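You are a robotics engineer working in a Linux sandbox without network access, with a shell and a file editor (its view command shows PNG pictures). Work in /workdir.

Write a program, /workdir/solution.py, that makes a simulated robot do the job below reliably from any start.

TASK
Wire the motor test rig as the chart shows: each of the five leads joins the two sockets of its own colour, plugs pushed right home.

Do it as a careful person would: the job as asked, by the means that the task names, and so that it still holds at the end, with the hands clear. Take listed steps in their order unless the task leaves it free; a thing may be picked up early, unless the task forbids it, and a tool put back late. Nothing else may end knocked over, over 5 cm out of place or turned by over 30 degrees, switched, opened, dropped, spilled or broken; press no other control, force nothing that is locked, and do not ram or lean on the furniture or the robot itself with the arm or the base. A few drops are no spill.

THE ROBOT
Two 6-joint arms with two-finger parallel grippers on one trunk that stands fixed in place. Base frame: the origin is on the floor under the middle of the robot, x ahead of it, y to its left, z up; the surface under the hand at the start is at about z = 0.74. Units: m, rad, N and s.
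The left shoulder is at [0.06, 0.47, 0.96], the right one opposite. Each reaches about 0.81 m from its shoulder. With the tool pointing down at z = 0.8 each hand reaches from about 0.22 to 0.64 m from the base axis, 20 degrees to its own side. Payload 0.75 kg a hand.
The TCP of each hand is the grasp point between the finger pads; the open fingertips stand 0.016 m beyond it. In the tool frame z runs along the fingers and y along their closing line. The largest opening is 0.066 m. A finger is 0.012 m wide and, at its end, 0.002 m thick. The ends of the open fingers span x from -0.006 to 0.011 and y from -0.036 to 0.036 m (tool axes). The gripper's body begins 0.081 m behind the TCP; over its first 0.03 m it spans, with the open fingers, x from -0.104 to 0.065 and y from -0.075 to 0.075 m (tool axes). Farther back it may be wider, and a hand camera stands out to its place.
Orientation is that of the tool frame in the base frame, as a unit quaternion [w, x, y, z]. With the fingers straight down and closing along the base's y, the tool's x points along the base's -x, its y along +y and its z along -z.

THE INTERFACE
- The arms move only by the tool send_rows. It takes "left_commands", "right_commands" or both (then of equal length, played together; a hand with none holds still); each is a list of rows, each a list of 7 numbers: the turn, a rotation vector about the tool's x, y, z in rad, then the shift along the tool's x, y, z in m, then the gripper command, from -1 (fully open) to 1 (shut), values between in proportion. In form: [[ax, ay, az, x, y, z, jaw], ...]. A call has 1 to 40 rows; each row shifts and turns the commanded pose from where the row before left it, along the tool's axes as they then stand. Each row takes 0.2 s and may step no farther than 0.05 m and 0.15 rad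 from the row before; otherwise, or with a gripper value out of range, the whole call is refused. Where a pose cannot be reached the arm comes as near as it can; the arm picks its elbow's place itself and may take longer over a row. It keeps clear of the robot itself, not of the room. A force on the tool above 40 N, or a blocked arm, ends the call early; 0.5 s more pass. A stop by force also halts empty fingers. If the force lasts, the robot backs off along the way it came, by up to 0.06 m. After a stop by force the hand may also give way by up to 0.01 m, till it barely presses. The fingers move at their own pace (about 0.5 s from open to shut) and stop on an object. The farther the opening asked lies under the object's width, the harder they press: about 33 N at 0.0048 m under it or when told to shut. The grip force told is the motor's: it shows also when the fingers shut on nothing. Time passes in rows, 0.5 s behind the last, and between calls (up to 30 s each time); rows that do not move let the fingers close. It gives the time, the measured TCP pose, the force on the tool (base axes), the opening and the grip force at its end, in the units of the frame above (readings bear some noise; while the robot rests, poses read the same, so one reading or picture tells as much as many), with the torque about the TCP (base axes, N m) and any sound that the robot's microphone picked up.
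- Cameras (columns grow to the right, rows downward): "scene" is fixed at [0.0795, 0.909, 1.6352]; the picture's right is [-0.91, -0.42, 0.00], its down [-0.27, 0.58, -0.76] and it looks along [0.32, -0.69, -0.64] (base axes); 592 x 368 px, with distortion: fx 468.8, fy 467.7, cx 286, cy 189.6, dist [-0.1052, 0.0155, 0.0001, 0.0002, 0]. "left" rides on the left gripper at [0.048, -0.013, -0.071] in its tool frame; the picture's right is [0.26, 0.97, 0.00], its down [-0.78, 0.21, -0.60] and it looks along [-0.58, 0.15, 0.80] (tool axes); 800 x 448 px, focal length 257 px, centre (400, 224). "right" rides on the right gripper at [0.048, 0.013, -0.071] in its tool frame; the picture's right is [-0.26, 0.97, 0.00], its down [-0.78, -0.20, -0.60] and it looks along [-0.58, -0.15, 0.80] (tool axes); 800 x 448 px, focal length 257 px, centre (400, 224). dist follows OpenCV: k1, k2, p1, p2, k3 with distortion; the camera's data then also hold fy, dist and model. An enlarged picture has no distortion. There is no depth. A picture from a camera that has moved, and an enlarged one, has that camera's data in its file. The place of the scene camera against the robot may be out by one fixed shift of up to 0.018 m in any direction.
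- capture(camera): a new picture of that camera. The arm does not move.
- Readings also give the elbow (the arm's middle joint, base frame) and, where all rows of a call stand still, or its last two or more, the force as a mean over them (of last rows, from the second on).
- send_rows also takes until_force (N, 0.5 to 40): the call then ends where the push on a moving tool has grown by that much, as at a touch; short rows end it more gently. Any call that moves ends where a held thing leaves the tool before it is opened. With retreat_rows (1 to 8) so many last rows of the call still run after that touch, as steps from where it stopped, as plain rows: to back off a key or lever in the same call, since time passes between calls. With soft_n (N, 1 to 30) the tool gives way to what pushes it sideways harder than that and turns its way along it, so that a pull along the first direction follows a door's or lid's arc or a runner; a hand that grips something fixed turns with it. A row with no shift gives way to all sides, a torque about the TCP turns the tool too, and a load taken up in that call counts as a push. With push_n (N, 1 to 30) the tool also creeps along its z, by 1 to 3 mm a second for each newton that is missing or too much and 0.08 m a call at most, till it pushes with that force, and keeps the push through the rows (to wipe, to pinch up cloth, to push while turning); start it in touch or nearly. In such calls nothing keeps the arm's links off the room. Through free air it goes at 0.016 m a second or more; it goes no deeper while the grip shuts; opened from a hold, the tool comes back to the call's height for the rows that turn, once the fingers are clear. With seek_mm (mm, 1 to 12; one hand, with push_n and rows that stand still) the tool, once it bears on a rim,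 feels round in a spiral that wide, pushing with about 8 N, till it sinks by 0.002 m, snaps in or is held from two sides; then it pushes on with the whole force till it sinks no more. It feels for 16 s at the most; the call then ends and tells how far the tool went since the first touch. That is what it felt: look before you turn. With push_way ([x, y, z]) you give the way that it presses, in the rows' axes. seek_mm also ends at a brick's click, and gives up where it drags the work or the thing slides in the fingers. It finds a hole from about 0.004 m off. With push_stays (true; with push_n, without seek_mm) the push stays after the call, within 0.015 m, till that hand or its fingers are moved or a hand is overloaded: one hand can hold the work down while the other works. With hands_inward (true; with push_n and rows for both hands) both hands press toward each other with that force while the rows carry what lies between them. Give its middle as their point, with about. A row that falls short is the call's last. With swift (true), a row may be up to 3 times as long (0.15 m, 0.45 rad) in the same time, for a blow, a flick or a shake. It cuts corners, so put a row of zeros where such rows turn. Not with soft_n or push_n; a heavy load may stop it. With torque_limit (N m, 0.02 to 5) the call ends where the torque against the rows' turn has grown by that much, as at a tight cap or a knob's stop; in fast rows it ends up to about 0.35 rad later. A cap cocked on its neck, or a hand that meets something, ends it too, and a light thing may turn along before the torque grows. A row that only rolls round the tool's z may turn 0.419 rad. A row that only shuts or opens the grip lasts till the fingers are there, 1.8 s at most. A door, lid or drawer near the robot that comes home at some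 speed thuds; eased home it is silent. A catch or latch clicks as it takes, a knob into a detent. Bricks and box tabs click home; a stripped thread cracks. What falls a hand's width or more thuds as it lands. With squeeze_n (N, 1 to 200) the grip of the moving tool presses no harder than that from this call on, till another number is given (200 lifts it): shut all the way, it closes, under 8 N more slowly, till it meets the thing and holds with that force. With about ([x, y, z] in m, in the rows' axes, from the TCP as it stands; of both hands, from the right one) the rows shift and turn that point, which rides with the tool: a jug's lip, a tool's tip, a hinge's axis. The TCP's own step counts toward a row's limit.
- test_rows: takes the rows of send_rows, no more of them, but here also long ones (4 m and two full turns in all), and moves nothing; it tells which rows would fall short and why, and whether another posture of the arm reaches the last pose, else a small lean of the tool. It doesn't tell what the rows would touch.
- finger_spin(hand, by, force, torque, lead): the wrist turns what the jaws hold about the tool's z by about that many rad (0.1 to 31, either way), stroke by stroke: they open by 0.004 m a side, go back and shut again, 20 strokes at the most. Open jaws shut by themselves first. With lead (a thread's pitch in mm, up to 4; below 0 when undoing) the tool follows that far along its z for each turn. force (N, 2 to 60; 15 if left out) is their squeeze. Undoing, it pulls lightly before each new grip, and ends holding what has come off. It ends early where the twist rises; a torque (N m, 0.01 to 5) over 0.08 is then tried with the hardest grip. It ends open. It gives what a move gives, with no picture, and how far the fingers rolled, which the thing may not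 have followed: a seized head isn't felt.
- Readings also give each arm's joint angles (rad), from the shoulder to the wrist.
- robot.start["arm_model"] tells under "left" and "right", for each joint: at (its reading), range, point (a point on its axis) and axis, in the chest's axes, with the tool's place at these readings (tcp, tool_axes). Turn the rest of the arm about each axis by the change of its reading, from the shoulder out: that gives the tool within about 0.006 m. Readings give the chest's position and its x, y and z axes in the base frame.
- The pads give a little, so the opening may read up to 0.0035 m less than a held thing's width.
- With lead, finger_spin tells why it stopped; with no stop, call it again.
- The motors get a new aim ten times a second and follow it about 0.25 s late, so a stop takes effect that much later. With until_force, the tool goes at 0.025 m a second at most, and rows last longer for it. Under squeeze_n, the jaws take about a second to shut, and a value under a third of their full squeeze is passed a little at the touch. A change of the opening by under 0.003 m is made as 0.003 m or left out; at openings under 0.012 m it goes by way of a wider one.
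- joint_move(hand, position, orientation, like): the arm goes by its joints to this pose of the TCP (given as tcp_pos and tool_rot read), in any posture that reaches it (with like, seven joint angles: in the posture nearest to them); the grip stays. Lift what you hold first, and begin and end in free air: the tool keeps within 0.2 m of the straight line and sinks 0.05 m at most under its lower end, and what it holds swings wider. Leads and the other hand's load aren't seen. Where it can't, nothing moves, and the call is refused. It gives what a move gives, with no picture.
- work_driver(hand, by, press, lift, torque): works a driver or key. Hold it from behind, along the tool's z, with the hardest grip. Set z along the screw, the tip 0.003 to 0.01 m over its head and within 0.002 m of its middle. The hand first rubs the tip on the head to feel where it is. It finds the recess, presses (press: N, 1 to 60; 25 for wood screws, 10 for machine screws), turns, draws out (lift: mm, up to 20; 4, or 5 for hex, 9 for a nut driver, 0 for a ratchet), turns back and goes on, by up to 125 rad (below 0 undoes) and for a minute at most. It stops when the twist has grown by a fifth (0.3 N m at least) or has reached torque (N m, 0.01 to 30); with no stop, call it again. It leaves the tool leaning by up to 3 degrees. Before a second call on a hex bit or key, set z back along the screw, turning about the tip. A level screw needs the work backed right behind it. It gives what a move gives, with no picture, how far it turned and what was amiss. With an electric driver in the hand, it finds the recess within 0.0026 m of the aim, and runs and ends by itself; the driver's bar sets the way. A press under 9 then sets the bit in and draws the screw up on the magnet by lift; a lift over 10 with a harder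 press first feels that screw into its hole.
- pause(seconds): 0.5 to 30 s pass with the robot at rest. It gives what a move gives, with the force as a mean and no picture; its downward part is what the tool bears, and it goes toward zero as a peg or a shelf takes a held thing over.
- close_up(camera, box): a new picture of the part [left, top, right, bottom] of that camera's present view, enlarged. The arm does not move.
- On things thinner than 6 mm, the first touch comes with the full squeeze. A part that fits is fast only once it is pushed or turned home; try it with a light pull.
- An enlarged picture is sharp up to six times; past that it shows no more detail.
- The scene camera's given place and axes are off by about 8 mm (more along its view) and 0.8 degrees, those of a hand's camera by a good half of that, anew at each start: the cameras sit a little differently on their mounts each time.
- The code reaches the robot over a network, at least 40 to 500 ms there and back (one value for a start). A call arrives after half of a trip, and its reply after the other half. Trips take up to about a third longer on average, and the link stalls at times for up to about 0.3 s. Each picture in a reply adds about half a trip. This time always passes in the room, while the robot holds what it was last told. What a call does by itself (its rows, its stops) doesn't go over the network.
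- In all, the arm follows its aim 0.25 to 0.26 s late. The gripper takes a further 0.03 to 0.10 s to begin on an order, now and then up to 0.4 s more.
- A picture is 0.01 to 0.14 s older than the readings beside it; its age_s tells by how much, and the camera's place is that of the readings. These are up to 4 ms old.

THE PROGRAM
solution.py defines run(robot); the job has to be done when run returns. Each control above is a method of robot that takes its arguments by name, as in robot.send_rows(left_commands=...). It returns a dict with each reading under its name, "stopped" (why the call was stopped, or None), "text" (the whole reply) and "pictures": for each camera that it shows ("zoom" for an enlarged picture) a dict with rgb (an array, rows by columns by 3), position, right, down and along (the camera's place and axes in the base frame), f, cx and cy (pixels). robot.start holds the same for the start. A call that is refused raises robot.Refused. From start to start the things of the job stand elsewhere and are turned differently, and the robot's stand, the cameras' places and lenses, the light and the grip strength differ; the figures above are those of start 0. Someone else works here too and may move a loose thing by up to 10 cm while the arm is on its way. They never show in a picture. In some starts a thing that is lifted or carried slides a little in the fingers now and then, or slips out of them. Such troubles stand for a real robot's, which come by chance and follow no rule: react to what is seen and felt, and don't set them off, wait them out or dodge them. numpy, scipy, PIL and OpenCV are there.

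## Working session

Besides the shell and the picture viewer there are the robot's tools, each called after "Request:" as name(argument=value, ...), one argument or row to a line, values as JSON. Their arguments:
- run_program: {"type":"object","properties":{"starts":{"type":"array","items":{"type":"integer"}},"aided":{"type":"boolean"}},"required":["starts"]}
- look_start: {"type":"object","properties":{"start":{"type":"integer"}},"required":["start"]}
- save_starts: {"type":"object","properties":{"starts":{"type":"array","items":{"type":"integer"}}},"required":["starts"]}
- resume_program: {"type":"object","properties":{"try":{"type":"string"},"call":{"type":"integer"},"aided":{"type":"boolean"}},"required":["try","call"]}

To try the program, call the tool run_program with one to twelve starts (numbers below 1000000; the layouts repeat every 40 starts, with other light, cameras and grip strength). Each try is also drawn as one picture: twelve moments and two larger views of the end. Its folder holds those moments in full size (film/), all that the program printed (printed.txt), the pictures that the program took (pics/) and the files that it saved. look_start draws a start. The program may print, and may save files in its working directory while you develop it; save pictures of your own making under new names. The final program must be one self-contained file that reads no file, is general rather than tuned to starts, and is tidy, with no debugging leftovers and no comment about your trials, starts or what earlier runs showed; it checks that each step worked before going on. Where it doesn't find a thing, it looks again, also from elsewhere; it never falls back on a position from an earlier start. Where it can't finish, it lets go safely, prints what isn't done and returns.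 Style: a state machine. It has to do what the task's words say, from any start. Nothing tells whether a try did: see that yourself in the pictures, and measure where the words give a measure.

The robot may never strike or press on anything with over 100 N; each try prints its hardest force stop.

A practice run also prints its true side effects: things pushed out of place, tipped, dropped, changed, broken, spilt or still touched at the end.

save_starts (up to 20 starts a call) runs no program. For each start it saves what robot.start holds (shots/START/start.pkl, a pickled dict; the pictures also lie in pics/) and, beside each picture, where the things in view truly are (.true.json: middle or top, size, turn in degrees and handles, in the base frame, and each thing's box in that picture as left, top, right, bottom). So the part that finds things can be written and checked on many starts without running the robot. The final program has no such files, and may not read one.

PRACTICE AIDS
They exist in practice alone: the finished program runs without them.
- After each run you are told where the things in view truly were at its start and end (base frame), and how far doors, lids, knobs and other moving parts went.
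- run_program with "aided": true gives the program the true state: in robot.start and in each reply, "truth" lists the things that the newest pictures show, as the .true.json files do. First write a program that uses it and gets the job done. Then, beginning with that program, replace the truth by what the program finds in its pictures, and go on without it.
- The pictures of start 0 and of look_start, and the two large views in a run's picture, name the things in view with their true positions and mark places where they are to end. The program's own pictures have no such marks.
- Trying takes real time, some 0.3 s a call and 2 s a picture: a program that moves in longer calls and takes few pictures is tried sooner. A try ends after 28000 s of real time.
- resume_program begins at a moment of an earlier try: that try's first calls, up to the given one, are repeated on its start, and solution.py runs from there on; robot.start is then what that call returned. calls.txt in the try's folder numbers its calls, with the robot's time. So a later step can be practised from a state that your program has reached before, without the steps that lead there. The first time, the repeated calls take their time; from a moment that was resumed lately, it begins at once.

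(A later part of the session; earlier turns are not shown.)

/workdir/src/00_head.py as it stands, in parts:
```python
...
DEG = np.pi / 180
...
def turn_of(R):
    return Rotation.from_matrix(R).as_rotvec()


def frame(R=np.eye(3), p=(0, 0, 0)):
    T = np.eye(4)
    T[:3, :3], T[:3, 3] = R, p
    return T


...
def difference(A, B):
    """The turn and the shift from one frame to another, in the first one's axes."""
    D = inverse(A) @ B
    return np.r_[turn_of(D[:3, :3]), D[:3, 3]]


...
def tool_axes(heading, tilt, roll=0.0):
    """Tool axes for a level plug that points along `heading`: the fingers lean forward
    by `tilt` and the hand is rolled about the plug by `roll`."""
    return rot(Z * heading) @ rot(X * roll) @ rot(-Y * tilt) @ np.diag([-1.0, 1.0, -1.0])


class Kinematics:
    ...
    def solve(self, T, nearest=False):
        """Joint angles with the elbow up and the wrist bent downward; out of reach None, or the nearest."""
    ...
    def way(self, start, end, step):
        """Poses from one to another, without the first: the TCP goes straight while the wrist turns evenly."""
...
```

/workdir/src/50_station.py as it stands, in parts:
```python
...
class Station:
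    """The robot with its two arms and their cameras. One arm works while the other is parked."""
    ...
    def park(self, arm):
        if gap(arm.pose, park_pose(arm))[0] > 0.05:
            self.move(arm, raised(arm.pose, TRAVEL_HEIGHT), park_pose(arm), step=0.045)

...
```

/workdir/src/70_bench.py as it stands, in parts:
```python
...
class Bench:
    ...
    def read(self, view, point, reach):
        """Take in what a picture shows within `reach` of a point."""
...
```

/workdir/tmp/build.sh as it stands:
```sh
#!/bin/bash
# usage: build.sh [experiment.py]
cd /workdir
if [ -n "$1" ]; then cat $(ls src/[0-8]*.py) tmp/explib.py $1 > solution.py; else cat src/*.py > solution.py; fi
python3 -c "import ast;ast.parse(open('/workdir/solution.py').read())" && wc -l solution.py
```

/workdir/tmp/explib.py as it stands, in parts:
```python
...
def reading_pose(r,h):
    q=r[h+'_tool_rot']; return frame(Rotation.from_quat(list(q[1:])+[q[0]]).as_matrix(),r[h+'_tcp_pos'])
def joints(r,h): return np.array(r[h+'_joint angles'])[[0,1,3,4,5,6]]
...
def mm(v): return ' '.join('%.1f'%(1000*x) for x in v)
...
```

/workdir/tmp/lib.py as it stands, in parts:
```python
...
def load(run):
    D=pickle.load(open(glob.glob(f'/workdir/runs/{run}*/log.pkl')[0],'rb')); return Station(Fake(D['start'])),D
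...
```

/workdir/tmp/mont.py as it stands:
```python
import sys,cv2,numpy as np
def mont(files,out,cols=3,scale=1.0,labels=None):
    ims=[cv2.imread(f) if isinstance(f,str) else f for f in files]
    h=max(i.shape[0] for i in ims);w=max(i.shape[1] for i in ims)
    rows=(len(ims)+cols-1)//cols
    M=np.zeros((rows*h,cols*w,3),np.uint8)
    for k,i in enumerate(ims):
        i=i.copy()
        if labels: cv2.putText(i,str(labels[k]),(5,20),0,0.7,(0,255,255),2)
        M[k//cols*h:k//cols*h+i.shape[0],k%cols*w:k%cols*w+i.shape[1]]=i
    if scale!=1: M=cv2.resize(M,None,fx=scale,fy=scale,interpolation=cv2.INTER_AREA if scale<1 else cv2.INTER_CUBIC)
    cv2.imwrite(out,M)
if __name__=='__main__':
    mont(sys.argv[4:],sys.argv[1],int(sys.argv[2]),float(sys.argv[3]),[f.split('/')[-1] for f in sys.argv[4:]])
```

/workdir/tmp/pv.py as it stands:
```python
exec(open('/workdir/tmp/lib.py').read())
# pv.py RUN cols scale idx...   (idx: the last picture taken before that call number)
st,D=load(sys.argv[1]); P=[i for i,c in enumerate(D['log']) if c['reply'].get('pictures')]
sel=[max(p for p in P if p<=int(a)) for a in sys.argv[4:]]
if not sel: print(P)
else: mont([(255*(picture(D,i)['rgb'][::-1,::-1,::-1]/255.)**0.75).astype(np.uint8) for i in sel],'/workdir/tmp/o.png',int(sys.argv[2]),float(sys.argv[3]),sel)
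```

Request:
run_program(
  starts=[0,4],
)

```text
start 0: the program ran to its end; ended at 978 s after 634 calls; force stops 1, the hardest at 40 N; side effects: none; picture: runs/011_start0/film.png
truly, at the start (base frame, m): blue lead middle [0.299, 0.099, 0.742]; blue plug middle [0.285, 0.267, 0.745], turned 6.0 degrees; blue plug middle [0.314, -0.07, 0.745], turned 5.0 degrees; red lead middle [0.344, 0.046, 0.742]; red plug middle [0.325, 0.214, 0.745], turned -180.0 degrees; red plug middle [0.363, -0.122, 0.745], turned -10.0 degrees; green lead middle [0.431, -0.106, 0.742]; green plug middle [0.422, 0.063, 0.745], turned -177.0 degrees; green plug middle [0.44, -0.274, 0.745], turned 4.0 degrees; black lead middle [0.453, 0.155, 0.742]; black plug middle [0.4, 0.315, 0.745], turned -162.0 degrees; black plug middle [0.508, -0.005, 0.745], turned 20.0 degrees; yellow lead middle [0.435, 0.052, 0.742]; yellow plug middle [0.404, 0.218, 0.745], turned -171.0 degrees; yellow plug middle [0.466, -0.114, 0.745], turned 47.0 degrees; scrap tray middle [0.5, -0.425, 0.751], turned -90.0 degrees
truly, at the end (base frame, m): blue lead middle [0.477, -0.063, 0.776]; blue plug middle [0.534, 0.065, 0.778], turned -90.0 degrees; blue plug middle [0.534, -0.186, 0.778], turned -133.0 degrees; red lead middle [0.45, 0.189, 0.763]; red plug middle [0.534, 0.271, 0.778], turned 77.0 degrees; red plug middle [0.534, 0.106, 0.778], turned 96.0 degrees; green lead middle [0.447, -0.081, 0.761]; green plug middle [0.534, -0.017, 0.778], turned -89.0 degrees; green plug middle [0.534, -0.145, 0.778], turned 164.0 degrees; black lead middle [0.477, 0.134, 0.771]; black plug middle [0.533, 0.23, 0.778], turned -35.0 degrees; black plug middle [0.533, 0.147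, 0.778], turned -103.0 degrees; yellow lead middle [0.447, -0.036, 0.76]; yellow plug middle [0.534, 0.025, 0.778], turned -91.0 degrees; yellow plug middle [0.534, -0.104, 0.778], turned -90.0 degrees; clutch nut middle [0.36, -0.52, 0.746], turned -90.0 degrees
push: stopped in row 2 (right hand): the arm was blocked; the commanded pose is now the measured one
push: stopped in row 2 (right hand): the arm was blocked; the commanded pose is now the measured one
push: stopped in row 2 (left hand): the force on the tool passed its limit at 40 N (the readings are from after the stop); the commanded pose is now the measured one
seated 10 picks 18 troubles 0 real 1218 cpu 15

start 4: the program ran to its end; ended at 845 s after 541 calls; force stops 0; side effects: none; picture: runs/011_start4/film.png
truly, at the start (base frame, m): blue lead middle [0.226, 0.111, 0.745]; blue plug middle [0.247, 0.277, 0.746], turned 179.0 degrees; blue plug middle [0.222, -0.057, 0.746], turned 5.0 degrees; red lead middle [0.236, -0.014, 0.743]; red plug middle [0.264, 0.143, 0.746], turned -109.0 degrees; red plug middle [0.253, -0.18, 0.745], turned -172.0 degrees; green lead middle [0.32, 0.129, 0.742]; green plug middle [0.328, 0.298, 0.745], turned 178.0 degrees; green plug middle [0.314, -0.04, 0.745], turned -1.0 degrees; black lead middle [0.388, 0.1, 0.742]; black plug middle [0.368, 0.268, 0.745], turned -177.0 degrees; black plug middle [0.409, -0.068, 0.745], turned 9.0 degrees; yellow lead middle [0.386, -0.029, 0.744]; yellow plug middle [0.416, 0.137, 0.746], turned -125.0 degrees; yellow plug middle [0.369, -0.197, 0.745], turned -2.0 degrees; wiring chart middle [0.645, 0.04, 0.873], turned -90.0 degrees
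truly, at the end (base frame, m): blue lead middle [0.227, 0.111, 0.747]; blue plug middle [0.249, 0.277, 0.746], turned 180.0 degrees; blue plug middle [0.223, -0.057, 0.745], turned 6.0 degrees; red lead middle [0.236, -0.014, 0.743]; red plug middle [0.264, 0.143, 0.745], turned -89.0 degrees; red plug middle [0.253, -0.18, 0.745], turned -167.0 degrees; green lead middle [0.345, -0.08, 0.763]; green plug middle [0.434, -0.017, 0.778], turned -91.0 degrees; green plug middle [0.434, -0.145, 0.778], turned -89.0 degrees; black lead middle [0.379, 0.141, 0.764]; black plug middle [0.434, 0.229, 0.778], turned -90.0 degrees; black plug middle [0.434, 0.147, 0.778], turned 89.0 degrees; yellow lead middle [0.368, -0.005, 0.763]; yellow plug middle [0.434, 0.024, 0.778], turned -85.0 degrees; yellow plug middle [0.434, -0.104, 0.778], turned -99.0 degrees; clutch nut middle [0.26, -0.52, 0.746], turned -90.0 degrees
push: stopped in row 2 (left hand): the arm was blocked; the commanded pose is now the measured one
push: stopped in row 2 (right hand): the arm was blocked; the commanded pose is now the measured one
take: the arm fell short
take: the arm fell short
take: the arm fell short
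take: the arm fell short
take: the arm fell short
take: the arm fell short
take: the arm fell short
take: the arm fell short
take: the arm fell short
take: the arm fell short
take: the arm fell short
take: the arm fell short
take: the arm fell short
take: the arm fell short
take: the arm fell short
take: the arm fell short
take: the arm fell short
take: the arm fell short
take: the arm fell short
take: the arm fell short
take: the arm fell short
not done: socket 1 from the left (red, +) has no plug
not done: socket 4 from the left (red, +) has no plug
not done: socket 5 from the left (blue, A) has no plug
not done: socket 10 from the left (blue, A) has no plug
seated 6 picks 29 troubles 21 real 929 cpu 16
```

```bash
cd /workdir; grep -v '^\.' runs/011_start0/trace.txt | sed 's/np.float64//g' | grep -v sight | cut -c1-200
```

```text
13 survey 5 4 [-0.0099  0.5407  0.0572  0.7793] [-1.7 -5.  -1.1 45.2  3.8 36.5 -0.9 -0.1 -0.5 -0.8  0.6  1.6] [ 0.0434 -0.0188 -0.0709] 0.9416666666666667
26 survey 5 4 [0.0038 0.5471 0.065  0.7806] [  1.3  -8.1   3.1  -3.9 -14.6 -23.    0.8   0.7  -0.3  -0.2   0.    1.4] [ 0.0445  0.0121 -0.0689] 0.8916666666666667
49 scan [('green', '442.9 -270.5', (0.96), (0.09)), ('yellow', '468.2 -110.5', (0.78), (0.0)), ('black', '509.4 -1.2', (0.96), (0.0)), ('red', '365.0 -117.1', (0.86), (0.05)), ('blue', '316.0 -65.4', 
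49 take black 509.4 -1.2 -71 -> 2 left 30 16  [0. 0. 0. 0.]
58   grip 19 [0. 0. 0. 0.] off -0.2 -0.3 2.0 w 0.0102 held -0.5 0.5 -3.0 pitch 0 0.88
65   line held -1.5 -0.8 0.6 pitch -2 0.89 roll 0 tip -15.0 -1.3 -0.2
71   in -4.2 -0.2 -0.5 |0.1 -0.4 0.7 |1.6 -1.2 0.8 |3.2 -1.1 0.8
77   push 5.9/11 9.1/18 10.7/18 11.0/25 15.3/21 snap 15.4 -1.3 2.3
81 socket 0.99 0.79 2.0 0.2
83 take black 383.2 381.8 82 -> 1 left 20 0  [0.13 0.13 0.13 0.12]
86 gone
86 search black
88 take black 383.6 382.1 82 -> 1 left 20 0  [0.12 0.12 0.12 0.11]
97   grip 19 [0.05 0.04 0.04 0.02] off -0.2 0.4 1.1 w 0.0096 held 1.3 0.6 -6.2 pitch -6 0.46
104   line held -0.8 0.2 -0.2 pitch -1 0.88 roll 0 tip -14.6 -0.6 -1.1
110   in -3.6 -0.0 0.4 |-0.7 0.3 -0.6 |2.7 -0.2 1.1 |4.4 -0.1 0.9
116   push 5.4/17 9.0/11 10.7/18 12.0/25 16.2/16 snap 16.1 -0.5 1.3
120 socket 0.97 0.84 2.0 0.7
129 take green 441.9 -270.6 -87 -> 8 right 25 0  [0.12 0.11 0.11 0.07]
138   grip 19 [0. 0. 0. 0.] off -0.8 -0.9 0.9 w 0.0096 held -1.7 0.2 -0.5 pitch -2 0.71
145   line held 0.4 -0.9 -0.3 pitch 0 0.85 roll 0 tip -13.7 -0.9 0.5
153   MISS -4.2 0.5 -0.2 |-1.9 0.2 -1.1 |-2.0 1.4 -2.3 |-1.9 1.6 -2.5 |-1.8 1.6 -2.5 |-1.7 1.7 -2.6
160   line held 0.4 0.5 -0.1 pitch 0 0.88 roll 0 tip -13.4 0.2 0.8
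166   in -2.3 0.1 -0.3 |-0.2 0.0 0.4 |3.0 -0.3 0.3
172   push 4.6/14 9.4/10 10.8/22 11.8/25 16.0/21 snap 16.0 -0.2 0.6
176 socket 1.0 0.8 0.0 1.0
179 take green 423.0 78.4 66 -> 6 right 35 0  [0.13 0.12 0.19 0.08]
189   grip 23 [0.03 0.   0.13 0.  ] off -1.7 -0.5 1.4 w 0.0096 held 0.9 -0.1 -0.9 pitch -1 0.51
196   line held 0.0 0.0 0.0 pitch 0 0.19 roll 16 tip -15.5 0.0 -0.8
204   in -4.8 0.4 0.2 |-1.5 0.8 -0.1 |-1.4 1.1 -0.3 |-1.4 2.5 -1.9 |3.0 0.9 -1.6 |3.2 0.9 -1.7
212 STOP stops so far: 1 | stopped in row 2 (right hand): the arm was blocked; the commanded pose is now the measured one
213   push 3.4/21 3.8/18 7.1/21 7.3/30 7.6/33 7.6/32 7.6/31 7.8/28 NO SNAP 7.6 0.7 -0.4
214 socket 0.7 0.0 14.0 14.0
220   line held -0.7 -0.1 1.4 pitch 1 0.57 roll 16 tip -14.7 0.3 5.0
228   MISS -4.1 -0.1 -0.4 |-2.2 1.2 0.2 |-2.1 1.8 -0.3 |-1.7 2.4 -1.1 |-1.7 2.7 -1.5 |-1.8 3.0 -2.3
235   line held 0.0 0.0 0.0 pitch 0 0.36 roll 16 tip -14.9 -0.0 2.2
245   MISS -1.2 1.4 3.4 |-0.2 0.0 3.6 |-0.1 -0.7 0.2 |-0.0 -0.4 0.1 |1.0 0.1 -1.1 |1.3 0.5 -1.3
252   line held 0.0 0.0 0.0 pitch 0 0.29 roll 16 tip -15.0 0.2 1.6
259   in -4.3 0.8 -2.3 |-0.5 0.3 -2.1 |1.5 0.7 -2.2 |2.3 0.8 -1.8 |3.2 0.8 -1.7
266 STOP stops so far: 2 | stopped in row 2 (right hand): the arm was blocked; the commanded pose is now the measured one
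267   push 3.4/21 3.5/17 7.3/16 7.7/27 8.4/22 8.7/30 9.3/28 NO SNAP 9.5 0.3 -0.0
268 socket 0.7 0.0 12.0 12.0
274   line held 0.0 0.0 0.0 pitch 0 0.21 roll 16 tip -13.9 0.1 1.9
282   MISS -4.6 2.0 -0.3 |-1.7 2.8 -0.2 |-1.9 4.8 -1.2 |-1.8 4.9 -1.2 |-1.4 5.6 -1.3 |-1.3 5.8 -1.3
289   line held 0.0 0.0 0.0 pitch 0 0.43 roll 16 tip -14.6 0.1 1.7
296   in -4.7 -1.1 0.4 |-0.3 -1.8 0.6 |0.5 -1.2 -0.1 |2.2 0.0 -0.4 |4.1 0.2 -0.4
303   push 5.3/18 8.1/14 10.1/21 11.2/25 11.7/27 16.0/27 snap 15.8 -0.4 0.9
307 socket 0.93 0.68 0.0 1.7
309 take yellow 467.3 -110.5 -79 -> 7 right 20 8  [0.14 0.12 0.14 0.08]
318   grip 19 [0. 0. 0. 0.] off -0.5 0.0 1.5 w 0.0099 held -1.2 0.0 -1.2 pitch -2 0.9
324   line held 0.2 -0.2 -0.2 pitch -1 0.88 roll 8 tip -14.4 -0.7 -0.4
331   in -3.8 0.9 0.2 |-1.1 -0.6 -0.4 |-0.2 0.2 0.1 |2.5 0.2 0.6 |4.0 0.3 0.7
340   push 6.0/14 7.6/17 7.7/25 8.0/30 8.1/28 8.5/31 9.0/32 15.3/31 snap 15.2 -0.1 2.5
344 socket 0.99 0.91 1.0 0.9
347 take yellow 412.7 165.7 73 -> 5 left 25 0  [0.35 0.31 0.27 0.22]
350 gone
350 search yellow
352 take yellow 412.7 165.2 73 -> 5 left 25 0  [0.4  0.37 0.36 0.27]
355 gone
355 take yellow 412.4 163.8 -104 -> 5 left 30 0  [0.25 0.22 0.32 0.12]
358 gone
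358 take yellow 413.0 165.1 73 -> 5 left 25 0  [0.11 0.21 0.05 0.27]
361 gone
361 take yellow 413.0 166.0 -104 -> 5 left 30 0  [0.24 0.18 0.29 0.06]
364 gone
364 take yellow 413.1 165.0 73 -> 5 left 25 0  [0.11 0.21 0.05 0.29]
367 gone
367 search yellow
369 take yellow 412.9 165.6 73 -> 5 left 25 0  [0.38 0.34 0.35 0.25]
378   grip 19 [0.23 0.32 0.2  0.3 ] off 0.0 0.9 3.3 w 0.0096 held -2.0 -0.0 -9.1 pitch -36 0.0
385   line held -2.0 -0.6 -4.6 pitch -9 0.7 roll -16 tip -39.4 -31.3 -2.2
391   line held -0.2 0.2 -0.1 pitch -0 0.9 roll -16 tip -14.8 -1.5 1.6
398   in -4.0 0.0 0.4 |-0.8 -0.6 0.5 |-0.6 -1.6 -0.4 |1.7 -1.4 -0.2 |3.1 -1.8 -0.0
406   push 3.7/22 4.0/22 7.8/20 8.5/26 8.9/28 9.6/31 17.4/24 snap 17.6 -0.7 2.3
410 socket 0.98 0.78 2.0 0.7
412 take blue 315.0 -66.3 -85 -> 9 right 15 0  [0. 0. 0. 0.]
422   grip 19 [0. 0. 0. 0.] off -0.8 -1.0 0.6 w 0.0096 held -0.8 -0.3 0.1 pitch -1 0.91
429   line held -0.3 -0.0 -0.1 pitch 0 0.87 roll 0 tip -14.7 0.3 0.1
436   in -3.9 -0.4 -0.0 |-0.9 0.2 0.7 |-0.0 0.4 0.3 |2.7 0.2 1.1 |4.3 0.2 1.1
442   push 7.5/14 8.8/22 9.7/25 10.5/23 14.7/24 snap 14.6 0.1 1.5
446 socket 1.0 0.95 0.0 1.0
449 search blue
463 take blue 318.8 32.3 113 -> 4 left 20 8  [0. 0. 0. 0.]
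472   grip 19 [0. 0. 0. 0.] off 1.2 0.4 1.4 w 0.0099 held -1.1 0.1 1.6 pitch -2 0.83
479   line held -0.4 0.2 -0.1 pitch -1 0.89 roll -16 tip -14.9 -1.0 0.3
486   in -4.3 -0.3 -0.0 |-1.6 0.2 -1.6 |-1.2 -0.4 -1.1 |-0.7 -1.0 -0.9 |3.4 -0.8 -0.5
499 STOP stops so far: 3, the hardest at 40 N | stopped in row 2 (left hand): the force on the tool passed its limit at 40 N (the readings are from after the stop); the commanded pose is now the measu
500   push 3.4/18 3.5/24 3.7/25 7.5/17 7.7/35 7.8/36 7.8/34 7.9/34 8.0/33 8.0/33 8.1/33 8.2/30 8.3/40 NO SNAP 8.2 -0.7 0.5
501 socket 0.84 0.85 9.0 7.5
505 socket 0.99 0.94 6.0 6.9
517   push 9.6/13 10.4/23 10.8/23 11.7/22 15.8/23 snap 15.8 -0.4 0.4
521 socket 1.0 0.93 0.0 0.5
523 take red 326.0 209.7 96 -> 0 left 15 0  [0.12 0.12 0.1  0.08]
532   grip 19 [0. 0. 0. 0.] off -1.7 1.4 0.8 w 0.0099 held -1.9 0.0 0.3 pitch -2 0.96
539   line held 0.3 0.4 -0.0 pitch 1 0.88 roll 0 tip -14.0 -0.9 -0.6
545   in -3.8 -0.1 -0.4 |0.3 -0.1 0.2 |2.3 0.8 0.6 |3.6 0.7 0.6
552   push 4.5/15 8.5/11 9.8/25 10.3/26 10.8/24 15.7/20 snap 15.6 0.7 1.7
556 socket 1.0 0.91 -1.0 0.1
559 search red
565 take red 358.9 26.7 -103 -> 3 left 25 0  [0.12 0.12 0.12 0.12]
575   grip 19 [0. 0. 0. 0.] off 0.5 -0.6 0.5 w 0.0099 held -1.6 0.8 1.4 pitch 0 0.85
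582   line held 0.1 -0.5 -0.8 pitch -0 0.89 roll -8 tip -14.0 -2.1 -0.6
590   in -4.0 0.6 0.6 |-0.3 -0.3 -0.0 |0.1 -0.6 -0.2 |0.2 -0.5 -0.3 |0.3 -0.6 -0.6 |6.9 -0.1 0.6
598   push 8.1/18 8.7/22 9.4/27 10.0/30 10.4/28 10.9/34 14.8/19 snap 14.6 -0.3 0.8
602 socket 0.99 0.91 0.0 0.9
605 socket 1.0 0.8 -2.0 -1.2
608 socket 0.95 0.78 -2.0 -1.6
611 socket 0.88 0.79 -2.0 -1.0
614 socket 1.0 0.92 0.0 0.4
617 socket 1.0 0.95 -1.0 0.6
620 socket 0.99 0.95 0.0 0.4
623 socket 1.0 0.87 -1.0 0.6
627 socket 1.0 0.94 -1.0 0.6
630 socket 1.0 0.72 -2.0 0.4
633 socket 1.0 0.81 -2.0 -1.0
634 END [0, 1, 2, 3, 4, 5, 6, 7, 8, 9] picks 18 troubles 0
```

```bash
cd /workdir && grep -v '^\.' runs/011_start4/trace.txt | sed 's/np.float64//g' | grep -v sight | cut -c1-220 | head -56
```

```text
15 survey 5 4 [0.0098 0.4503 0.0693 0.7801] [  1.8   2.7  -6.5 -36.    2.3 -22.7  -6.8  -7.    0.3  -0.8   0.3   0.8] [ 0.0499 -0.0139 -0.0729] 0.8583333333333333
28 survey 5 4 [-0.0024  0.4452  0.0643  0.7797] [  9.5   5.2  -0.9 -30.   -0.5  78.    3.3  -2.5   1.1  -1.3  -0.5   0.5] [ 0.0484  0.0123 -0.0627] 0.825
51 scan [('yellow', '371.2 -195.5', (0.96), (0.0)), ('black', '409.5 -65.5', (0.9), (0.02)), ('red', '254.4 -177.0', (0.97), (0.0)), ('green', '315.9 -37.2', (0.9), (0.0)), ('blue', '223.3 -54.0', (0.98), (0.0)), ('red',
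51 take yellow 415.3 133.1 76 -> 5 left 20 -16  [0. 0. 0. 0.]
60   grip 27 [0.24 0.22 0.25 0.17] off -0.5 -0.1 1.5 w 0.01 held 3.7 0.3 -5.5 pitch -2 0.69
67   line held -4.4 0.3 2.3 pitch -1 0.65 roll 0 tip -17.4 1.3 2.1
74   in -4.5 -0.2 -0.3 |0.7 0.2 -0.0 |1.2 0.1 -0.0 |2.7 -0.1 0.1 |3.9 -0.0 0.2
82 STOP stops so far: 1 | stopped in row 2 (left hand): the arm was blocked; the commanded pose is now the measured one
83   push 4.1/16 7.2/11 7.6/24 8.4/27 8.7/25 9.4/24 9.8/33 9.8/33 NO SNAP 10.2 -0.2 1.0
84 socket 0.55 0.61 8.0 5.7
88 socket 0.99 0.92 6.0 5.6
99   push 9.8/15 9.9/15 11.0/20 15.1/24 snap 14.8 -1.0 0.1
103 socket 0.99 0.89 1.0 1.1
106 take yellow 369.7 -227.9 -65 -> 7 right 25 0  [0.12 0.12 0.11 0.11]
115   grip 19 [0. 0. 0. 0.] off -1.3 -1.9 -0.9 w 0.0098 held -1.2 -0.5 0.7 pitch 0 0.74
122   line held -0.8 -0.1 0.6 pitch -1 0.83 roll 0 tip -15.0 -1.5 0.6
130   MISS -3.4 0.6 0.4 |-1.1 -0.0 -0.5 |-0.8 0.9 -0.1 |-0.5 0.9 -0.2 |-0.5 0.9 -0.4 |-0.0 0.8 -0.1
137   line held 0.0 0.0 0.0 pitch 0 0.36 roll 0 tip -12.6 1.2 7.0
143   line held 0.0 0.0 0.0 pitch 0 0.38 roll 0 tip -13.9 -0.5 0.6
150   in -4.1 0.4 1.9 |-0.7 0.1 1.8 |1.5 -0.3 0.6 |2.2 -0.0 0.7 |3.8 -0.1 0.5
159 STOP stops so far: 2 | stopped in row 2 (right hand): the arm was blocked; the commanded pose is now the measured one
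160   push 4.0/12 6.5/11 7.9/19 8.1/22 8.2/24 8.6/26 9.1/23 9.4/31 10.5/27 NO SNAP 10.3 0.4 0.9
161 socket 0.84 0.31 9.0 7.7
165 socket 0.99 0.92 5.0 5.9
177   push 9.7/16 10.0/19 10.5/21 11.0/25 15.0/22 snap 14.6 1.4 -0.6
181 socket 0.99 0.89 -1.0 0.5
186 take black 409.9 -66.7 -83 -> 2 left 20 16  [0.25 0.25 0.25 0.21]
195   grip 19 [0.01 0.   0.01 0.  ] off -0.6 0.8 2.0 w 0.0098 held 1.2 0.4 -2.9 pitch -1 0.73
202   line held -0.2 -0.1 0.9 pitch -0 0.91 roll 0 tip -14.0 -0.3 0.5
208   in -3.8 0.1 0.6 |-0.1 0.5 -0.6 |1.9 -0.1 0.1 |4.4 0.1 0.4
214   push 5.4/15 8.9/12 10.8/19 12.0/24 16.0/20 snap 15.8 -0.1 0.5
218 socket 0.87 0.77 0.0 0.0
220 take black 361.8 265.0 100 -> 1 left 15 -8  [0.12 0.12 0.12 0.1 ]
229   grip 19 [0. 0. 0. 0.] off -2.1 1.4 0.7 w 0.0098 held -1.4 0.3 -2.2 pitch -1 0.83
236   line held -0.5 0.3 0.8 pitch -1 0.85 roll 0 tip -14.5 -0.3 1.2
242   in -3.4 0.5 -0.7 |0.3 -0.5 -0.2 |3.1 0.2 0.2
248   push 5.2/12 9.5/9 11.4/20 12.5/22 16.4/19 snap 16.2 0.6 0.3
252 socket 0.88 0.78 -2.0 -0.0
254 take green 329.8 294.5 87 -> 6 left 25 0  [0.01 0.   0.01 0.  ]
263   grip 19 [0. 0. 0. 0.] off -1.0 0.2 0.4 w 0.0096 held -0.4 0.1 -0.8 pitch -1 0.59
270   line held 0.3 0.2 0.2 pitch -0 0.67 roll -16 tip -13.0 1.3 0.4
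276   in -3.2 0.7 0.3 |-0.8 -0.1 0.5 |2.1 0.2 0.5 |3.3 0.1 0.6
283   push 4.6/16 8.6/15 10.0/20 10.8/21 11.2/22 15.4/23 snap 15.2 0.3 1.1
287 socket 1.0 0.8 0.0 1.0
289 take green 317.9 -96.5 -30 -> 8 right 25 0  [0.12 0.12 0.11 0.09]
299   grip 19 [0. 0. 0. 0.] off -1.1 -2.6 0.3 w 0.0096 held -1.4 -0.7 0.4 pitch -1 0.52
306   line held 0.0 -0.1 -0.0 pitch -0 0.8 roll 0 tip -13.6 0.6 0.6
312   in -4.2 0.3 0.6 |-0.3 0.7 0.4 |2.0 0.0 0.4 |3.0 -0.0 0.7
319   push 4.0/14 7.9/10 9.0/18 10.3/20 10.8/26 15.2/19 snap 15.0 0.3 0.6
323 socket 1.0 0.8 0.0 1.0
326 take red 263.7 140.1 62 -> 0 left 20 0  [0. 0. 0. 0.]
331 STOP left hand out of reach, approached as far as the arm can: row 1 (row 1: the arm would meet the robot's body; short by 0.004 m and 0.0 rad) | stops so far: 2
336 take red 263.7 140.4 62 -> 0 left 20 0  [0. 0. 0. 0.]
342 STOP left hand out of reach, approached as far as the arm can: row 1 (row 1: the arm would meet the robot's body; short by 0.008 m and 0.0 rad) | stops so far: 2
347 take red 263.7 140.2 62 -> 0 left 20 0  [0. 0. 0. 0.]
353 STOP left hand out of reach, approached as far as the arm can: row 1 (row 1: the arm would meet the robot's body; short by 0.008 m and 0.0 rad) | stops so far: 2
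```

```bash
cd /workdir && python3 tmp/pv.py 011_start0 4 0.45 85 96 188 195 234 273 346 349 354 377 2>&1 | tail -1; cp tmp/o.png tmp/a.png; python3 tmp/pv.py 011_start4 4 0.45 59 66 121 136 142 262 298 83; python3 -c "
import cv2,numpy as np
cv2.imwrite('tmp/o.png',np.vstack([cv2.imread('tmp/a.png'),cv2.imread('tmp/o.png')]))"
```

```text
(no output)
```

View /workdir/tmp/o.png

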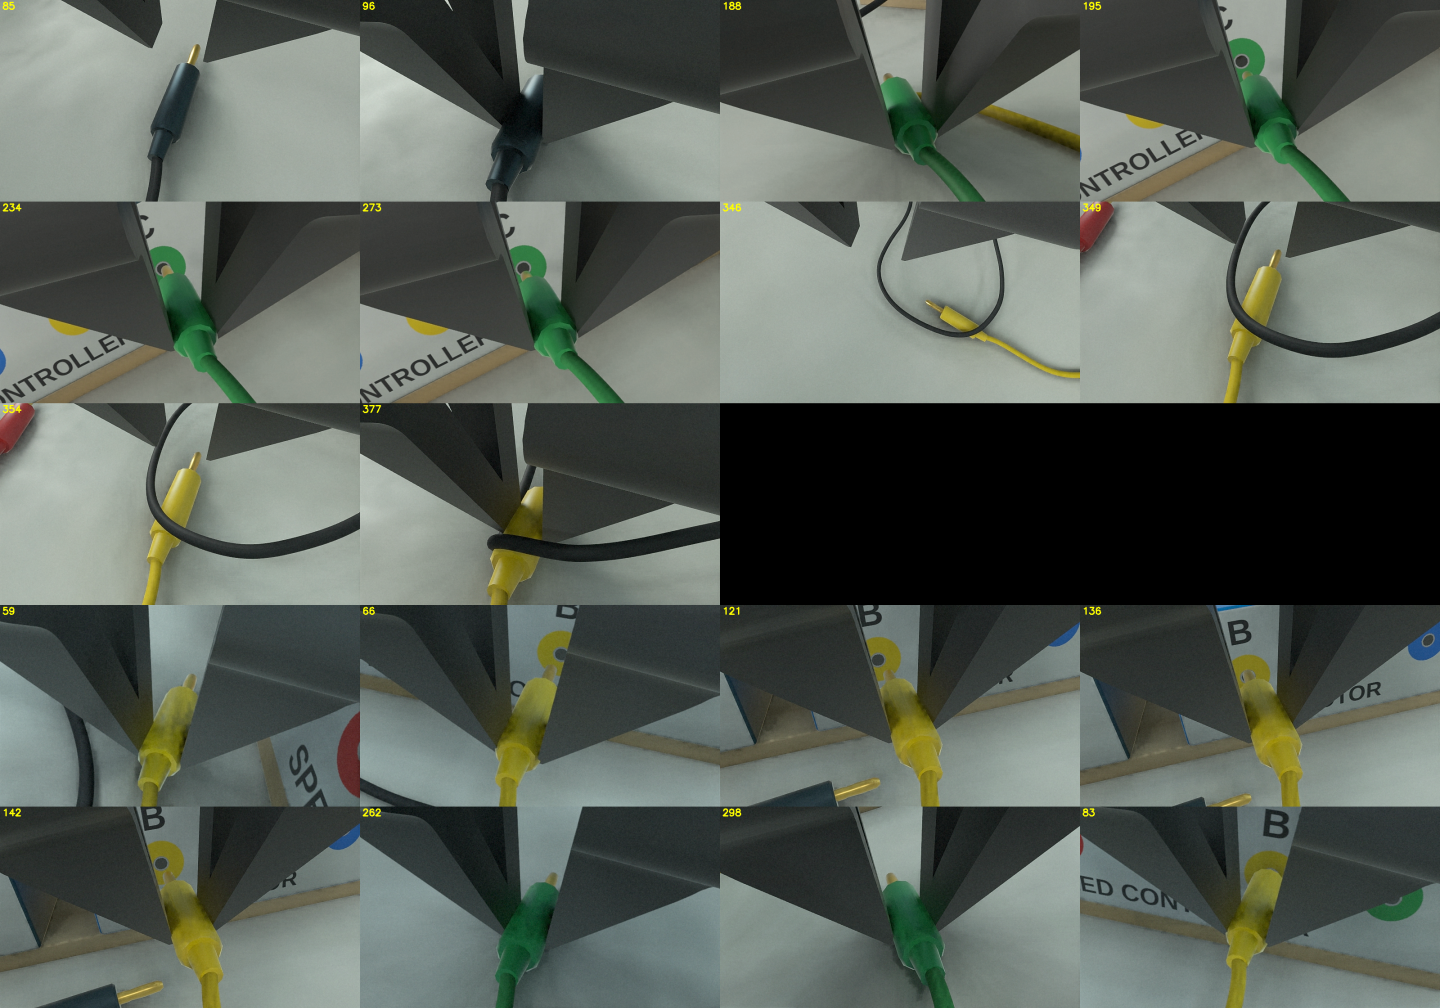

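```bash
cd /workdir && cat > tmp/d5.py <<'E'
exec(open('tmp/lib.py').read())
st,D=load(sys.argv[1])
for rng in sys.argv[2:]:
    lo,hi=map(int,rng.split('-')); first=None; print('--',rng)
    for i in range(lo,hi):
        c=D['log'][i]
        if c['name']!='send_rows': continue
        h=[k for k in c['args'] if 'commands' in k][0].split('_')[0]; r=c['reply']; K=st.arms[h].kinematics; T=reading_pose(r,h)
        if first is None: first=T; print(h,joints(r,h).round(2))
        print(i,'p',mm(T[:3,3]-first[:3,3]),'| r',mm(turn_of(T[:3,:3]@first[:3,:3].T)),'| F',r[h+'_ft_force'],r[h+'_ft_torque'],'| lag',np.round(1000*(K.solve(c['cmd'][h],True)-K.solve(T,True))).astype(int),r.get('heard',''))
E
python3 tmp/d5.py 011_start0 67-77 327-340 482-500 511-517; python3 tmp/d5.py 011_start4 70-83 146-160
cat > tmp/e7.py <<'E'
def run(robot):
    st=Station(robot); out=[]
    for a in st.arms.values(): st.park(a)
    a=st.arms['left']
    for y,hd,tl,rl in itertools.product((0,0.14,0.28,0.42),(-90,-45,0,45,90),(15,30),(0,)):
        R=tool_axes(hd*DEG,tl*DEG,rl*DEG); xs=np.arange(0.36,0.12,-0.01)
        poses=a.kinematics.way(a.command,frame(R,[0.36,y,0.85]),0.2)[::2]+[frame(R,[x,y,0.752]) for x in xs]
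        rows=[[*map(float,difference(p,q)),0.45] for p,q in zip([a.command]+poses,poses)]
        try: r=robot.test_rows(left_commands=rows)
        except robot.Refused as e: r=dict(text=str(e))
        out.append((y,hd,tl,rl,poses,r))
    pickle.dump(out,open('out.pkl','wb')); print(out[0][-1]['text'][:900])
E
tmp/build.sh tmp/e7.py
```

```text
-- 67-77
left [ 0.77  0.7   1.56 -0.75  0.58  1.26]
67 p 0.0 0.0 0.0 | r 0.0 0.0 0.0 | F [-7.4, 6.1, 2.7] [-0.05, -0.03, 0.0] | lag [ -3   1   2 -16  -6  14] 
68 p 4.3 -0.1 1.1 | r -2.0 -1.8 -0.6 | F [-8.9, 7.0, 3.1] [-0.07, -0.05, -0.02] | lag [ -2   3   1 -19  -4  17] 
69 p 5.7 -1.0 1.1 | r -2.2 -5.7 -0.6 | F [-7.6, 5.2, 3.4] [0.03, 0.1, 0.0] | lag [ -9   3  -2 -12  -3   6] 
70 p 7.3 -0.9 1.0 | r 0.3 -8.2 -2.1 | F [-10.0, 6.1, 2.4] [-0.03, 0.05, 0.0] | lag [-21   0  -4 -13  -6   4] 
71 p 10.0 -0.9 1.5 | r 7.7 -8.4 -6.1 | F [-9.8, 4.8, 2.1] [0.11, 0.07, -0.09] | lag [-28  -4  -2 -20 -11  15] 
72 p 13.2 -1.0 2.2 | r 3.4 -10.3 0.9 | F [-16.2, 8.0, 3.2] [-0.12, 0.06, -0.04] | lag [-37  -5  -3 -24 -14   6] 
73 p 14.8 -0.9 1.7 | r 2.2 -8.3 -1.5 | F [-16.8, 4.2, 4.2] [0.2, 0.35, 0.16] | lag [-47  -4 -14 -30 -11   5] 
74 p 15.2 -1.0 1.4 | r 6.5 -3.9 -8.5 | F [-23.2, 9.5, 3.7] [0.01, 0.13, 0.0] | lag [-58  -4 -18 -43 -14  19] 
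75 p 19.4 -1.0 2.8 | r 1.4 -12.1 0.4 | F [-19.8, 5.5, 1.8] [0.0, 0.28, 0.12] | lag [-64  -9 -10 -41 -17   7] snap
76 p 19.6 -1.2 2.6 | r 1.8 -8.5 6.7 | F [-10.5, 9.3, 5.1] [-0.1, -0.12, -0.01] | lag [-6  3  1 -5 -9 -2] 
-- 327-340
right [ 0.72  0.78  1.35 -0.26  0.66  0.93]
327 p 0.0 0.0 0.0 | r 0.0 0.0 0.0 | F [-9.6, -8.3, 2.7] [0.02, -0.09, 0.1] | lag [ -6  12 -13  -9   9   8] 
328 p 0.9 0.8 0.7 | r 0.5 6.0 -1.6 | F [-12.8, -9.5, 3.4] [0.1, -0.12, -0.05] | lag [-11  12 -11 -19   0  10] 
329 p 3.5 0.8 0.9 | r -2.0 -1.9 -0.5 | F [-13.5, -8.0, 3.1] [-0.05, 0.14, -0.07] | lag [-25   8 -12 -13  -2   4] 
330 p 5.1 0.8 1.1 | r 3.9 1.9 0.9 | F [-17.2, -6.9, 4.7] [-0.03, 0.18, -0.02] | lag [-34   7 -14 -33  -5  16] 
331 p 7.0 0.5 1.0 | r 3.2 -6.6 4.3 | F [-12.3, -6.0, 2.0] [0.05, 0.14, 0.08] | lag [-32   7 -19 -21   7  11] 
332 p 8.6 0.7 1.4 | r -0.4 -0.1 2.0 | F [-15.3, -6.3, 2.3] [0.03, 0.13, 0.07] | lag [-43   4 -14 -31 -10  14] 
333 p 8.7 0.8 1.3 | r -0.4 -0.1 2.0 | F [-23.0, -9.5, 4.0] [0.08, 0.01, 0.13] | lag [-56   5 -23 -34 -11   9] 
334 p 9.0 0.8 1.3 | r -1.1 -0.4 5.9 | F [-27.4, -11.6, 4.1] [0.12, -0.03, 0.13] | lag [-66   4 -25 -41 -15  15] 
335 p 9.1 0.9 1.1 | r -0.8 -0.3 3.9 | F [-26.0, -8.3, 4.0] [-0.13, 0.26, -0.01] | lag [-77   2 -28 -45 -18  12] 
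336 p 9.5 0.9 1.0 | r -0.8 -0.3 3.9 | F [-29.7, -8.3, 5.2] [0.04, 0.45, -0.03] | lag [-87   0 -29 -51 -22  12] 
337 p 10.0 1.0 1.2 | r -2.4 -2.1 1.5 | F [-30.5, -9.2, 3.3] [-0.09, 0.56, -0.18] | lag [-99  -2 -31 -51 -28   5] 
338 p 16.1 0.5 2.9 | r 7.5 -16.7 2.4 | F [-30.2, -5.4, 0.7] [-0.03, 0.25, 0.01] | lag [-103   -4  -29  -53  -16    9] snap
339 p 16.2 0.8 2.9 | r 3.5 2.5 -7.3 | F [-13.4, -9.2, 5.5] [0.01, -0.12, -0.1] | lag [ -5  12  -5 -13   0   4] 
-- 482-500
left [ 0.76  0.82  1.31 -0.18  0.53  0.85]
482 p 0.0 0.0 0.0 | r 0.0 0.0 0.0 | F [-11.3, 9.2, 2.9] [-0.09, -0.05, 0.06] | lag [-9 -2 -4 -7 -6 -1] 
483 p 0.6 -0.6 0.6 | r 5.9 3.7 0.8 | F [-14.7, 11.6, 5.7] [-0.11, -0.11, 0.05] | lag [-17  -2  -2  -6 -19  -5] 
484 p 1.0 -1.1 0.7 | r 4.3 1.6 -1.4 | F [-15.5, 9.0, 5.6] [0.14, 0.13, 0.19] | lag [-32  -2  -8 -11 -18  -5] 
485 p 5.0 -1.0 0.9 | r 2.0 -4.6 -1.1 | F [-10.4, 3.1, 3.0] [0.2, 0.29, 0.02] | lag [-44  -8  -5 -13 -19  -4] 
486 p 5.0 -1.1 0.9 | r 1.6 -4.3 0.9 | F [-15.7, 8.4, 3.5] [-0.08, 0.01, -0.05] | lag [-41  -4  -9 -12 -17  -7] 
487 p 5.2 -1.1 0.9 | r 3.9 -4.6 -0.7 | F [-21.1, 11.3, 4.7] [-0.18, 0.05, 0.03] | lag [-53  -6 -10 -15 -23  -6] 
488 p 5.4 -1.0 0.9 | r 4.8 -3.2 -4.8 | F [-22.7, 10.5, 4.1] [-0.02, -0.02, 0.02] | lag [-64  -8 -11 -25 -29   4] 
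489 p 9.0 -0.6 2.1 | r 2.4 -13.3 -4.0 | F [-15.8, 4.1, 2.6] [0.34, 0.47, -0.1] | lag [-72 -10  -9 -21 -26   0] 
490 p 9.4 -0.7 2.1 | r 4.3 -6.8 -2.3 | F [-31.1, 14.1, 6.6] [-0.11, 0.06, -0.03] | lag [-88  -6 -20 -28 -34  -3] 
491 p 9.5 -0.8 2.1 | r 3.9 -4.6 -0.7 | F [-32.1, 14.7, 6.8] [-0.09, 0.04, -0.04] | lag [-88  -7 -19 -30 -36  -4] 
492 p 9.5 -0.7 1.9 | r 3.9 -4.6 -0.7 | F [-30.3, 14.3, 6.5] [-0.1, -0.01, -0.06] | lag [-88  -7 -20 -30 -35  -4] 
493 p 9.6 -0.7 1.9 | r 3.9 -4.6 -0.7 | F [-30.5, 13.5, 7.3] [-0.08, 0.07, -0.06] | lag [-88  -7 -19 -30 -35  -4] 
494 p 9.7 -0.8 1.9 | r 3.9 -4.6 -0.7 | F [-29.9, 12.7, 7.3] [-0.1, 0.02, -0.03] | lag [-88  -7 -19 -30 -36  -4] 
495 p 9.7 -0.8 1.9 | r 3.9 -4.6 -0.7 | F [-29.4, 13.4, 7.4] [-0.08, -0.02, -0.1] | lag [-88  -7 -19 -30 -35  -4] 
496 p 9.8 -0.8 1.9 | r 3.9 -4.6 -0.7 | F [-29.7, 12.3, 7.0] [-0.07, -0.01, -0.05] | lag [-88  -7 -19 -30 -36  -4] 
497 p 9.9 -0.7 1.8 | r 4.8 -5.1 -4.5 | F [-28.0, 9.5, 6.6] [0.18, 0.48, 0.01] | lag [-99  -8 -22 -37 -39   2] 
498 p 10.0 -0.8 1.9 | r 6.3 -4.9 -2.2 | F [-36.6, 15.6, 6.8] [-0.16, 0.16, 0.0] | lag [-112  -10  -23  -37  -46   -3] 
499 p 10.0 -0.8 2.0 | r 8.1 -2.4 -0.0 | F [-1.9, 1.8, 1.5] [-0.09, -0.06, 0.04] | lag [-113  -11  -19  -38  -51   -5] 
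-- 511-517
left [ 0.77  0.82  1.31 -0.27  0.52  0.95]
511 p 0.0 0.0 0.0 | r 0.0 0.0 0.0 | F [-11.2, 4.8, 4.3] [0.25, 0.31, 0.07] | lag [-35   9 -19  -8  -7  -1] 
512 p 0.8 0.2 0.2 | r 0.5 1.7 -2.2 | F [-19.9, 10.4, 4.4] [-0.07, -0.04, 0.07] | lag [-46   8 -20 -19 -12   8] 
513 p 1.2 0.3 0.2 | r 0.5 1.7 -2.2 | F [-20.6, 8.8, 4.2] [0.23, 0.24, 0.1] | lag [-58   8 -24 -23 -15   7] 
514 p 2.1 0.0 0.1 | r 0.9 -0.5 -3.9 | F [-20.4, 5.7, 4.9] [0.29, 0.44, 0.11] | lag [-70   5 -25 -25 -17   7] 
515 p 6.0 0.6 0.4 | r -2.4 -9.1 -7.7 | F [-22.2, 7.6, 0.6] [0.12, 0.28, -0.04] | lag [-78   2 -26 -27 -10  12] snap
516 p 6.3 0.3 0.7 | r -0.9 2.4 3.6 | F [-12.2, 11.1, 4.6] [-0.06, -0.15, 0.11] | lag [-2 13 -9 -1 -2  2] 
-- 70-83
left [ 1.02  0.81  1.28 -0.42  0.88  1.3 ]
70 p 0.0 0.0 0.0 | r 0.0 0.0 0.0 | F [-6.6, 9.6, 1.5] [-0.07, -0.09, 0.05] | lag [ -3  -2   5   2 -11  -7] 
71 p 0.5 -0.1 0.1 | r 4.3 2.0 -1.2 | F [-8.9, 11.5, 4.0] [-0.12, -0.12, 0.1] | lag [-11  -2   5  -2 -18  -6] 
72 p 2.1 -0.1 0.2 | r 3.4 1.9 -7.5 | F [-8.5, 6.6, 2.3] [0.03, 0.15, 0.18] | lag [-25  -2   1 -13 -16   2] 
73 p 3.2 0.1 0.2 | r 1.5 -0.1 -7.9 | F [-12.9, 8.3, 3.5] [0.02, 0.16, 0.23] | lag [-41  -1  -5 -20 -14  -1] 
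74 p 3.4 0.1 0.2 | r 1.1 -0.0 -5.9 | F [-13.2, 9.4, 2.3] [-0.09, 0.14, 0.09] | lag [-39  -1  -7 -18 -13  -5] 
75 p 6.5 0.8 0.5 | r 0.4 -8.4 -12.1 | F [-10.3, 2.6, 1.4] [-0.01, 0.27, -0.03] | lag [-49  -1 -11 -17  -7  -2] 
76 p 6.8 0.6 0.5 | r 5.1 -8.3 -15.2 | F [-19.4, 12.9, 4.5] [-0.16, 0.15, 0.02] | lag [-68   1 -18 -22 -11  -5] 
77 p 7.6 0.1 0.6 | r 6.7 -8.3 -12.9 | F [-23.1, 14.0, 4.0] [-0.24, 0.18, 0.16] | lag [-81  -3 -13 -30 -19  -6] 
78 p 7.9 0.1 0.6 | r 7.1 -8.3 -14.8 | F [-22.5, 10.2, 2.9] [0.07, 0.43, 0.21] | lag [-95  -3 -17 -38 -20  -5] 
79 p 8.6 0.3 0.6 | r 6.7 -8.3 -12.9 | F [-22.6, 6.4, 2.5] [0.12, 0.56, 0.2] | lag [-107   -5  -18  -46  -22   -6] 
80 p 9.0 0.3 0.5 | r 9.8 -8.3 -18.4 | F [-29.9, 14.2, 4.7] [-0.27, 0.32, 0.15] | lag [-121   -6  -20  -54  -25   -1] 
81 p 9.0 0.4 0.5 | r 9.8 -8.3 -18.4 | F [-29.7, 13.1, 2.7] [-0.21, 0.23, 0.02] | lag [-121   -5  -22  -53  -24   -2] 
82 p 9.4 0.1 0.7 | r 11.4 -6.3 -16.1 | F [2.7, -5.9, 2.4] [0.08, 0.03, 0.06] | lag [-134   -8  -16  -64  -32    0] 
-- 146-160
right [ 0.93  0.62  1.66 -0.56  0.66  1.26]
146 p 0.0 0.0 0.0 | r 0.0 0.0 0.0 | F [-6.2, -7.6, 2.8] [0.11, -0.06, -0.02] | lag [-14  10  -2  -4  -8  -4] 
147 p 2.2 -0.3 -1.0 | r -2.5 3.8 1.5 | F [-7.5, -7.1, 1.2] [0.11, 0.03, -0.04] | lag [-17   6   0 -13 -10   5] 
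148 p 2.9 -0.2 -0.9 | r -1.4 3.9 5.9 | F [-7.2, -2.8, 1.0] [-0.07, 0.23, -0.07] | lag [-29   7  -5 -21  -8   8] 
149 p 4.5 -0.3 -1.2 | r -1.4 2.0 5.9 | F [-10.7, -6.7, 1.3] [-0.02, 0.07, 0.05] | lag [-42   4  -8 -25  -8   6] 
150 p 4.7 -0.3 -1.2 | r -0.9 2.0 3.9 | F [-10.5, -5.1, 1.1] [-0.11, 0.12, 0.03] | lag [-41   8  -8 -25 -11   5] 
151 p 7.2 -0.6 -1.2 | r 2.4 -4.2 8.7 | F [-10.4, -3.9, -0.4] [0.04, 0.26, -0.1] | lag [-48   7 -12 -23  -3   4] 
152 p 8.6 -0.4 -1.4 | r 1.9 -4.2 10.7 | F [-17.1, -7.5, 0.8] [0.12, 0.07, 0.05] | lag [-61   7 -17 -28  -3   3] 
153 p 8.8 -0.4 -1.5 | r -0.1 -1.9 10.2 | F [-20.9, -7.3, 1.9] [0.16, 0.13, 0.03] | lag [-73   6 -20 -37  -8   3] 
154 p 8.9 -0.4 -1.5 | r -2.6 0.0 11.7 | F [-22.6, -7.9, 1.7] [0.09, 0.1, -0.02] | lag [-84   5 -21 -46 -13   8] 
155 p 9.3 -0.4 -1.5 | r -2.6 0.0 11.7 | F [-24.4, -8.2, 0.4] [0.18, 0.22, 0.07] | lag [-94   3 -22 -53 -14   9] 
156 p 9.8 -0.4 -1.5 | r -2.5 -2.0 11.7 | F [-23.0, -3.4, 0.5] [0.01, 0.52, -0.12] | lag [-105    2  -25  -56  -14    6] 
157 p 10.1 -0.5 -1.8 | r -3.8 -2.4 17.7 | F [-29.6, -8.6, 0.9] [0.04, 0.24, 0.02] | lag [-116    1  -30  -61  -13   10] 
158 p 11.2 -0.5 -1.5 | r -2.8 -6.3 13.7 | F [-26.3, -3.9, 2.4] [-0.07, 0.64, -0.19] | lag [-127    0  -32  -61  -14    1] 
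159 p 11.0 -0.2 -1.0 | r -4.0 -6.3 19.6 | F [-0.6, -0.1, 1.9] [0.02, 0.09, -0.03] | lag [-140    2  -38  -67  -15    4] 
1605 solution.py
```

Request:
run_program(
  starts=[4],
)

```text
start 4: the program ran to its end; ended at 12 s after 42 calls; force stops 0; side effects: none; picture: runs/012_start4/film.png
truly, at the start (base frame, m): blue lead middle [0.226, 0.111, 0.745]; blue plug middle [0.247, 0.277, 0.746], turned 179.0 degrees; blue plug middle [0.222, -0.057, 0.746], turned 5.0 degrees; red lead middle [0.236, -0.014, 0.743]; red plug middle [0.264, 0.143, 0.746], turned -109.0 degrees; red plug middle [0.253, -0.18, 0.745], turned -172.0 degrees; green lead middle [0.32, 0.129, 0.742]; green plug middle [0.328, 0.298, 0.745], turned 178.0 degrees; green plug middle [0.314, -0.04, 0.745], turned -1.0 degrees; black lead middle [0.388, 0.1, 0.742]; black plug middle [0.368, 0.268, 0.745], turned -177.0 degrees; black plug middle [0.409, -0.068, 0.745], turned 9.0 degrees; yellow lead middle [0.386, -0.029, 0.744]; yellow plug middle [0.416, 0.137, 0.746], turned -125.0 degrees; yellow plug middle [0.369, -0.197, 0.745], turned -2.0 degrees; wiring chart middle [0.645, 0.04, 0.873], turned -90.0 degrees
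truly, at the end (base frame, m): blue lead middle [0.226, 0.111, 0.745]; blue plug middle [0.247, 0.277, 0.746], turned 179.0 degrees; blue plug middle [0.222, -0.057, 0.746], turned 5.0 degrees; red lead middle [0.236, -0.014, 0.743]; red plug middle [0.264, 0.143, 0.746], turned -109.0 degrees; red plug middle [0.253, -0.18, 0.745], turned -172.0 degrees; green lead middle [0.32, 0.129, 0.742]; green plug middle [0.328, 0.298, 0.745], turned 178.0 degrees; green plug middle [0.314, -0.04, 0.745], turned -1.0 degrees; black lead middle [0.388, 0.1, 0.742]; black plug middle [0.368, 0.268, 0.745], turned -177.0 degrees; black plug middle [0.409, -0.068, 0.745], turned 9.0 degrees; yellow lead middle [0.386, -0.029, 0.744]; yellow plug middle [0.416, 0.137, 0.746], turned -125.0 degrees; yellow plug middle [0.369, -0.197, 0.745], turned -2.0 degrees; clutch nut middle [0.26, -0.52, 0.746], turned -90.0 degrees
left hand would fall short: row 20, 21, 22, 23, 24, 25, 26, 27, 28, 29, 30, 31 (row 20: the arm would meet the robot's body; short by 0.01 m and 0.0 rad; no clear posture reaches the last pose from here)
```

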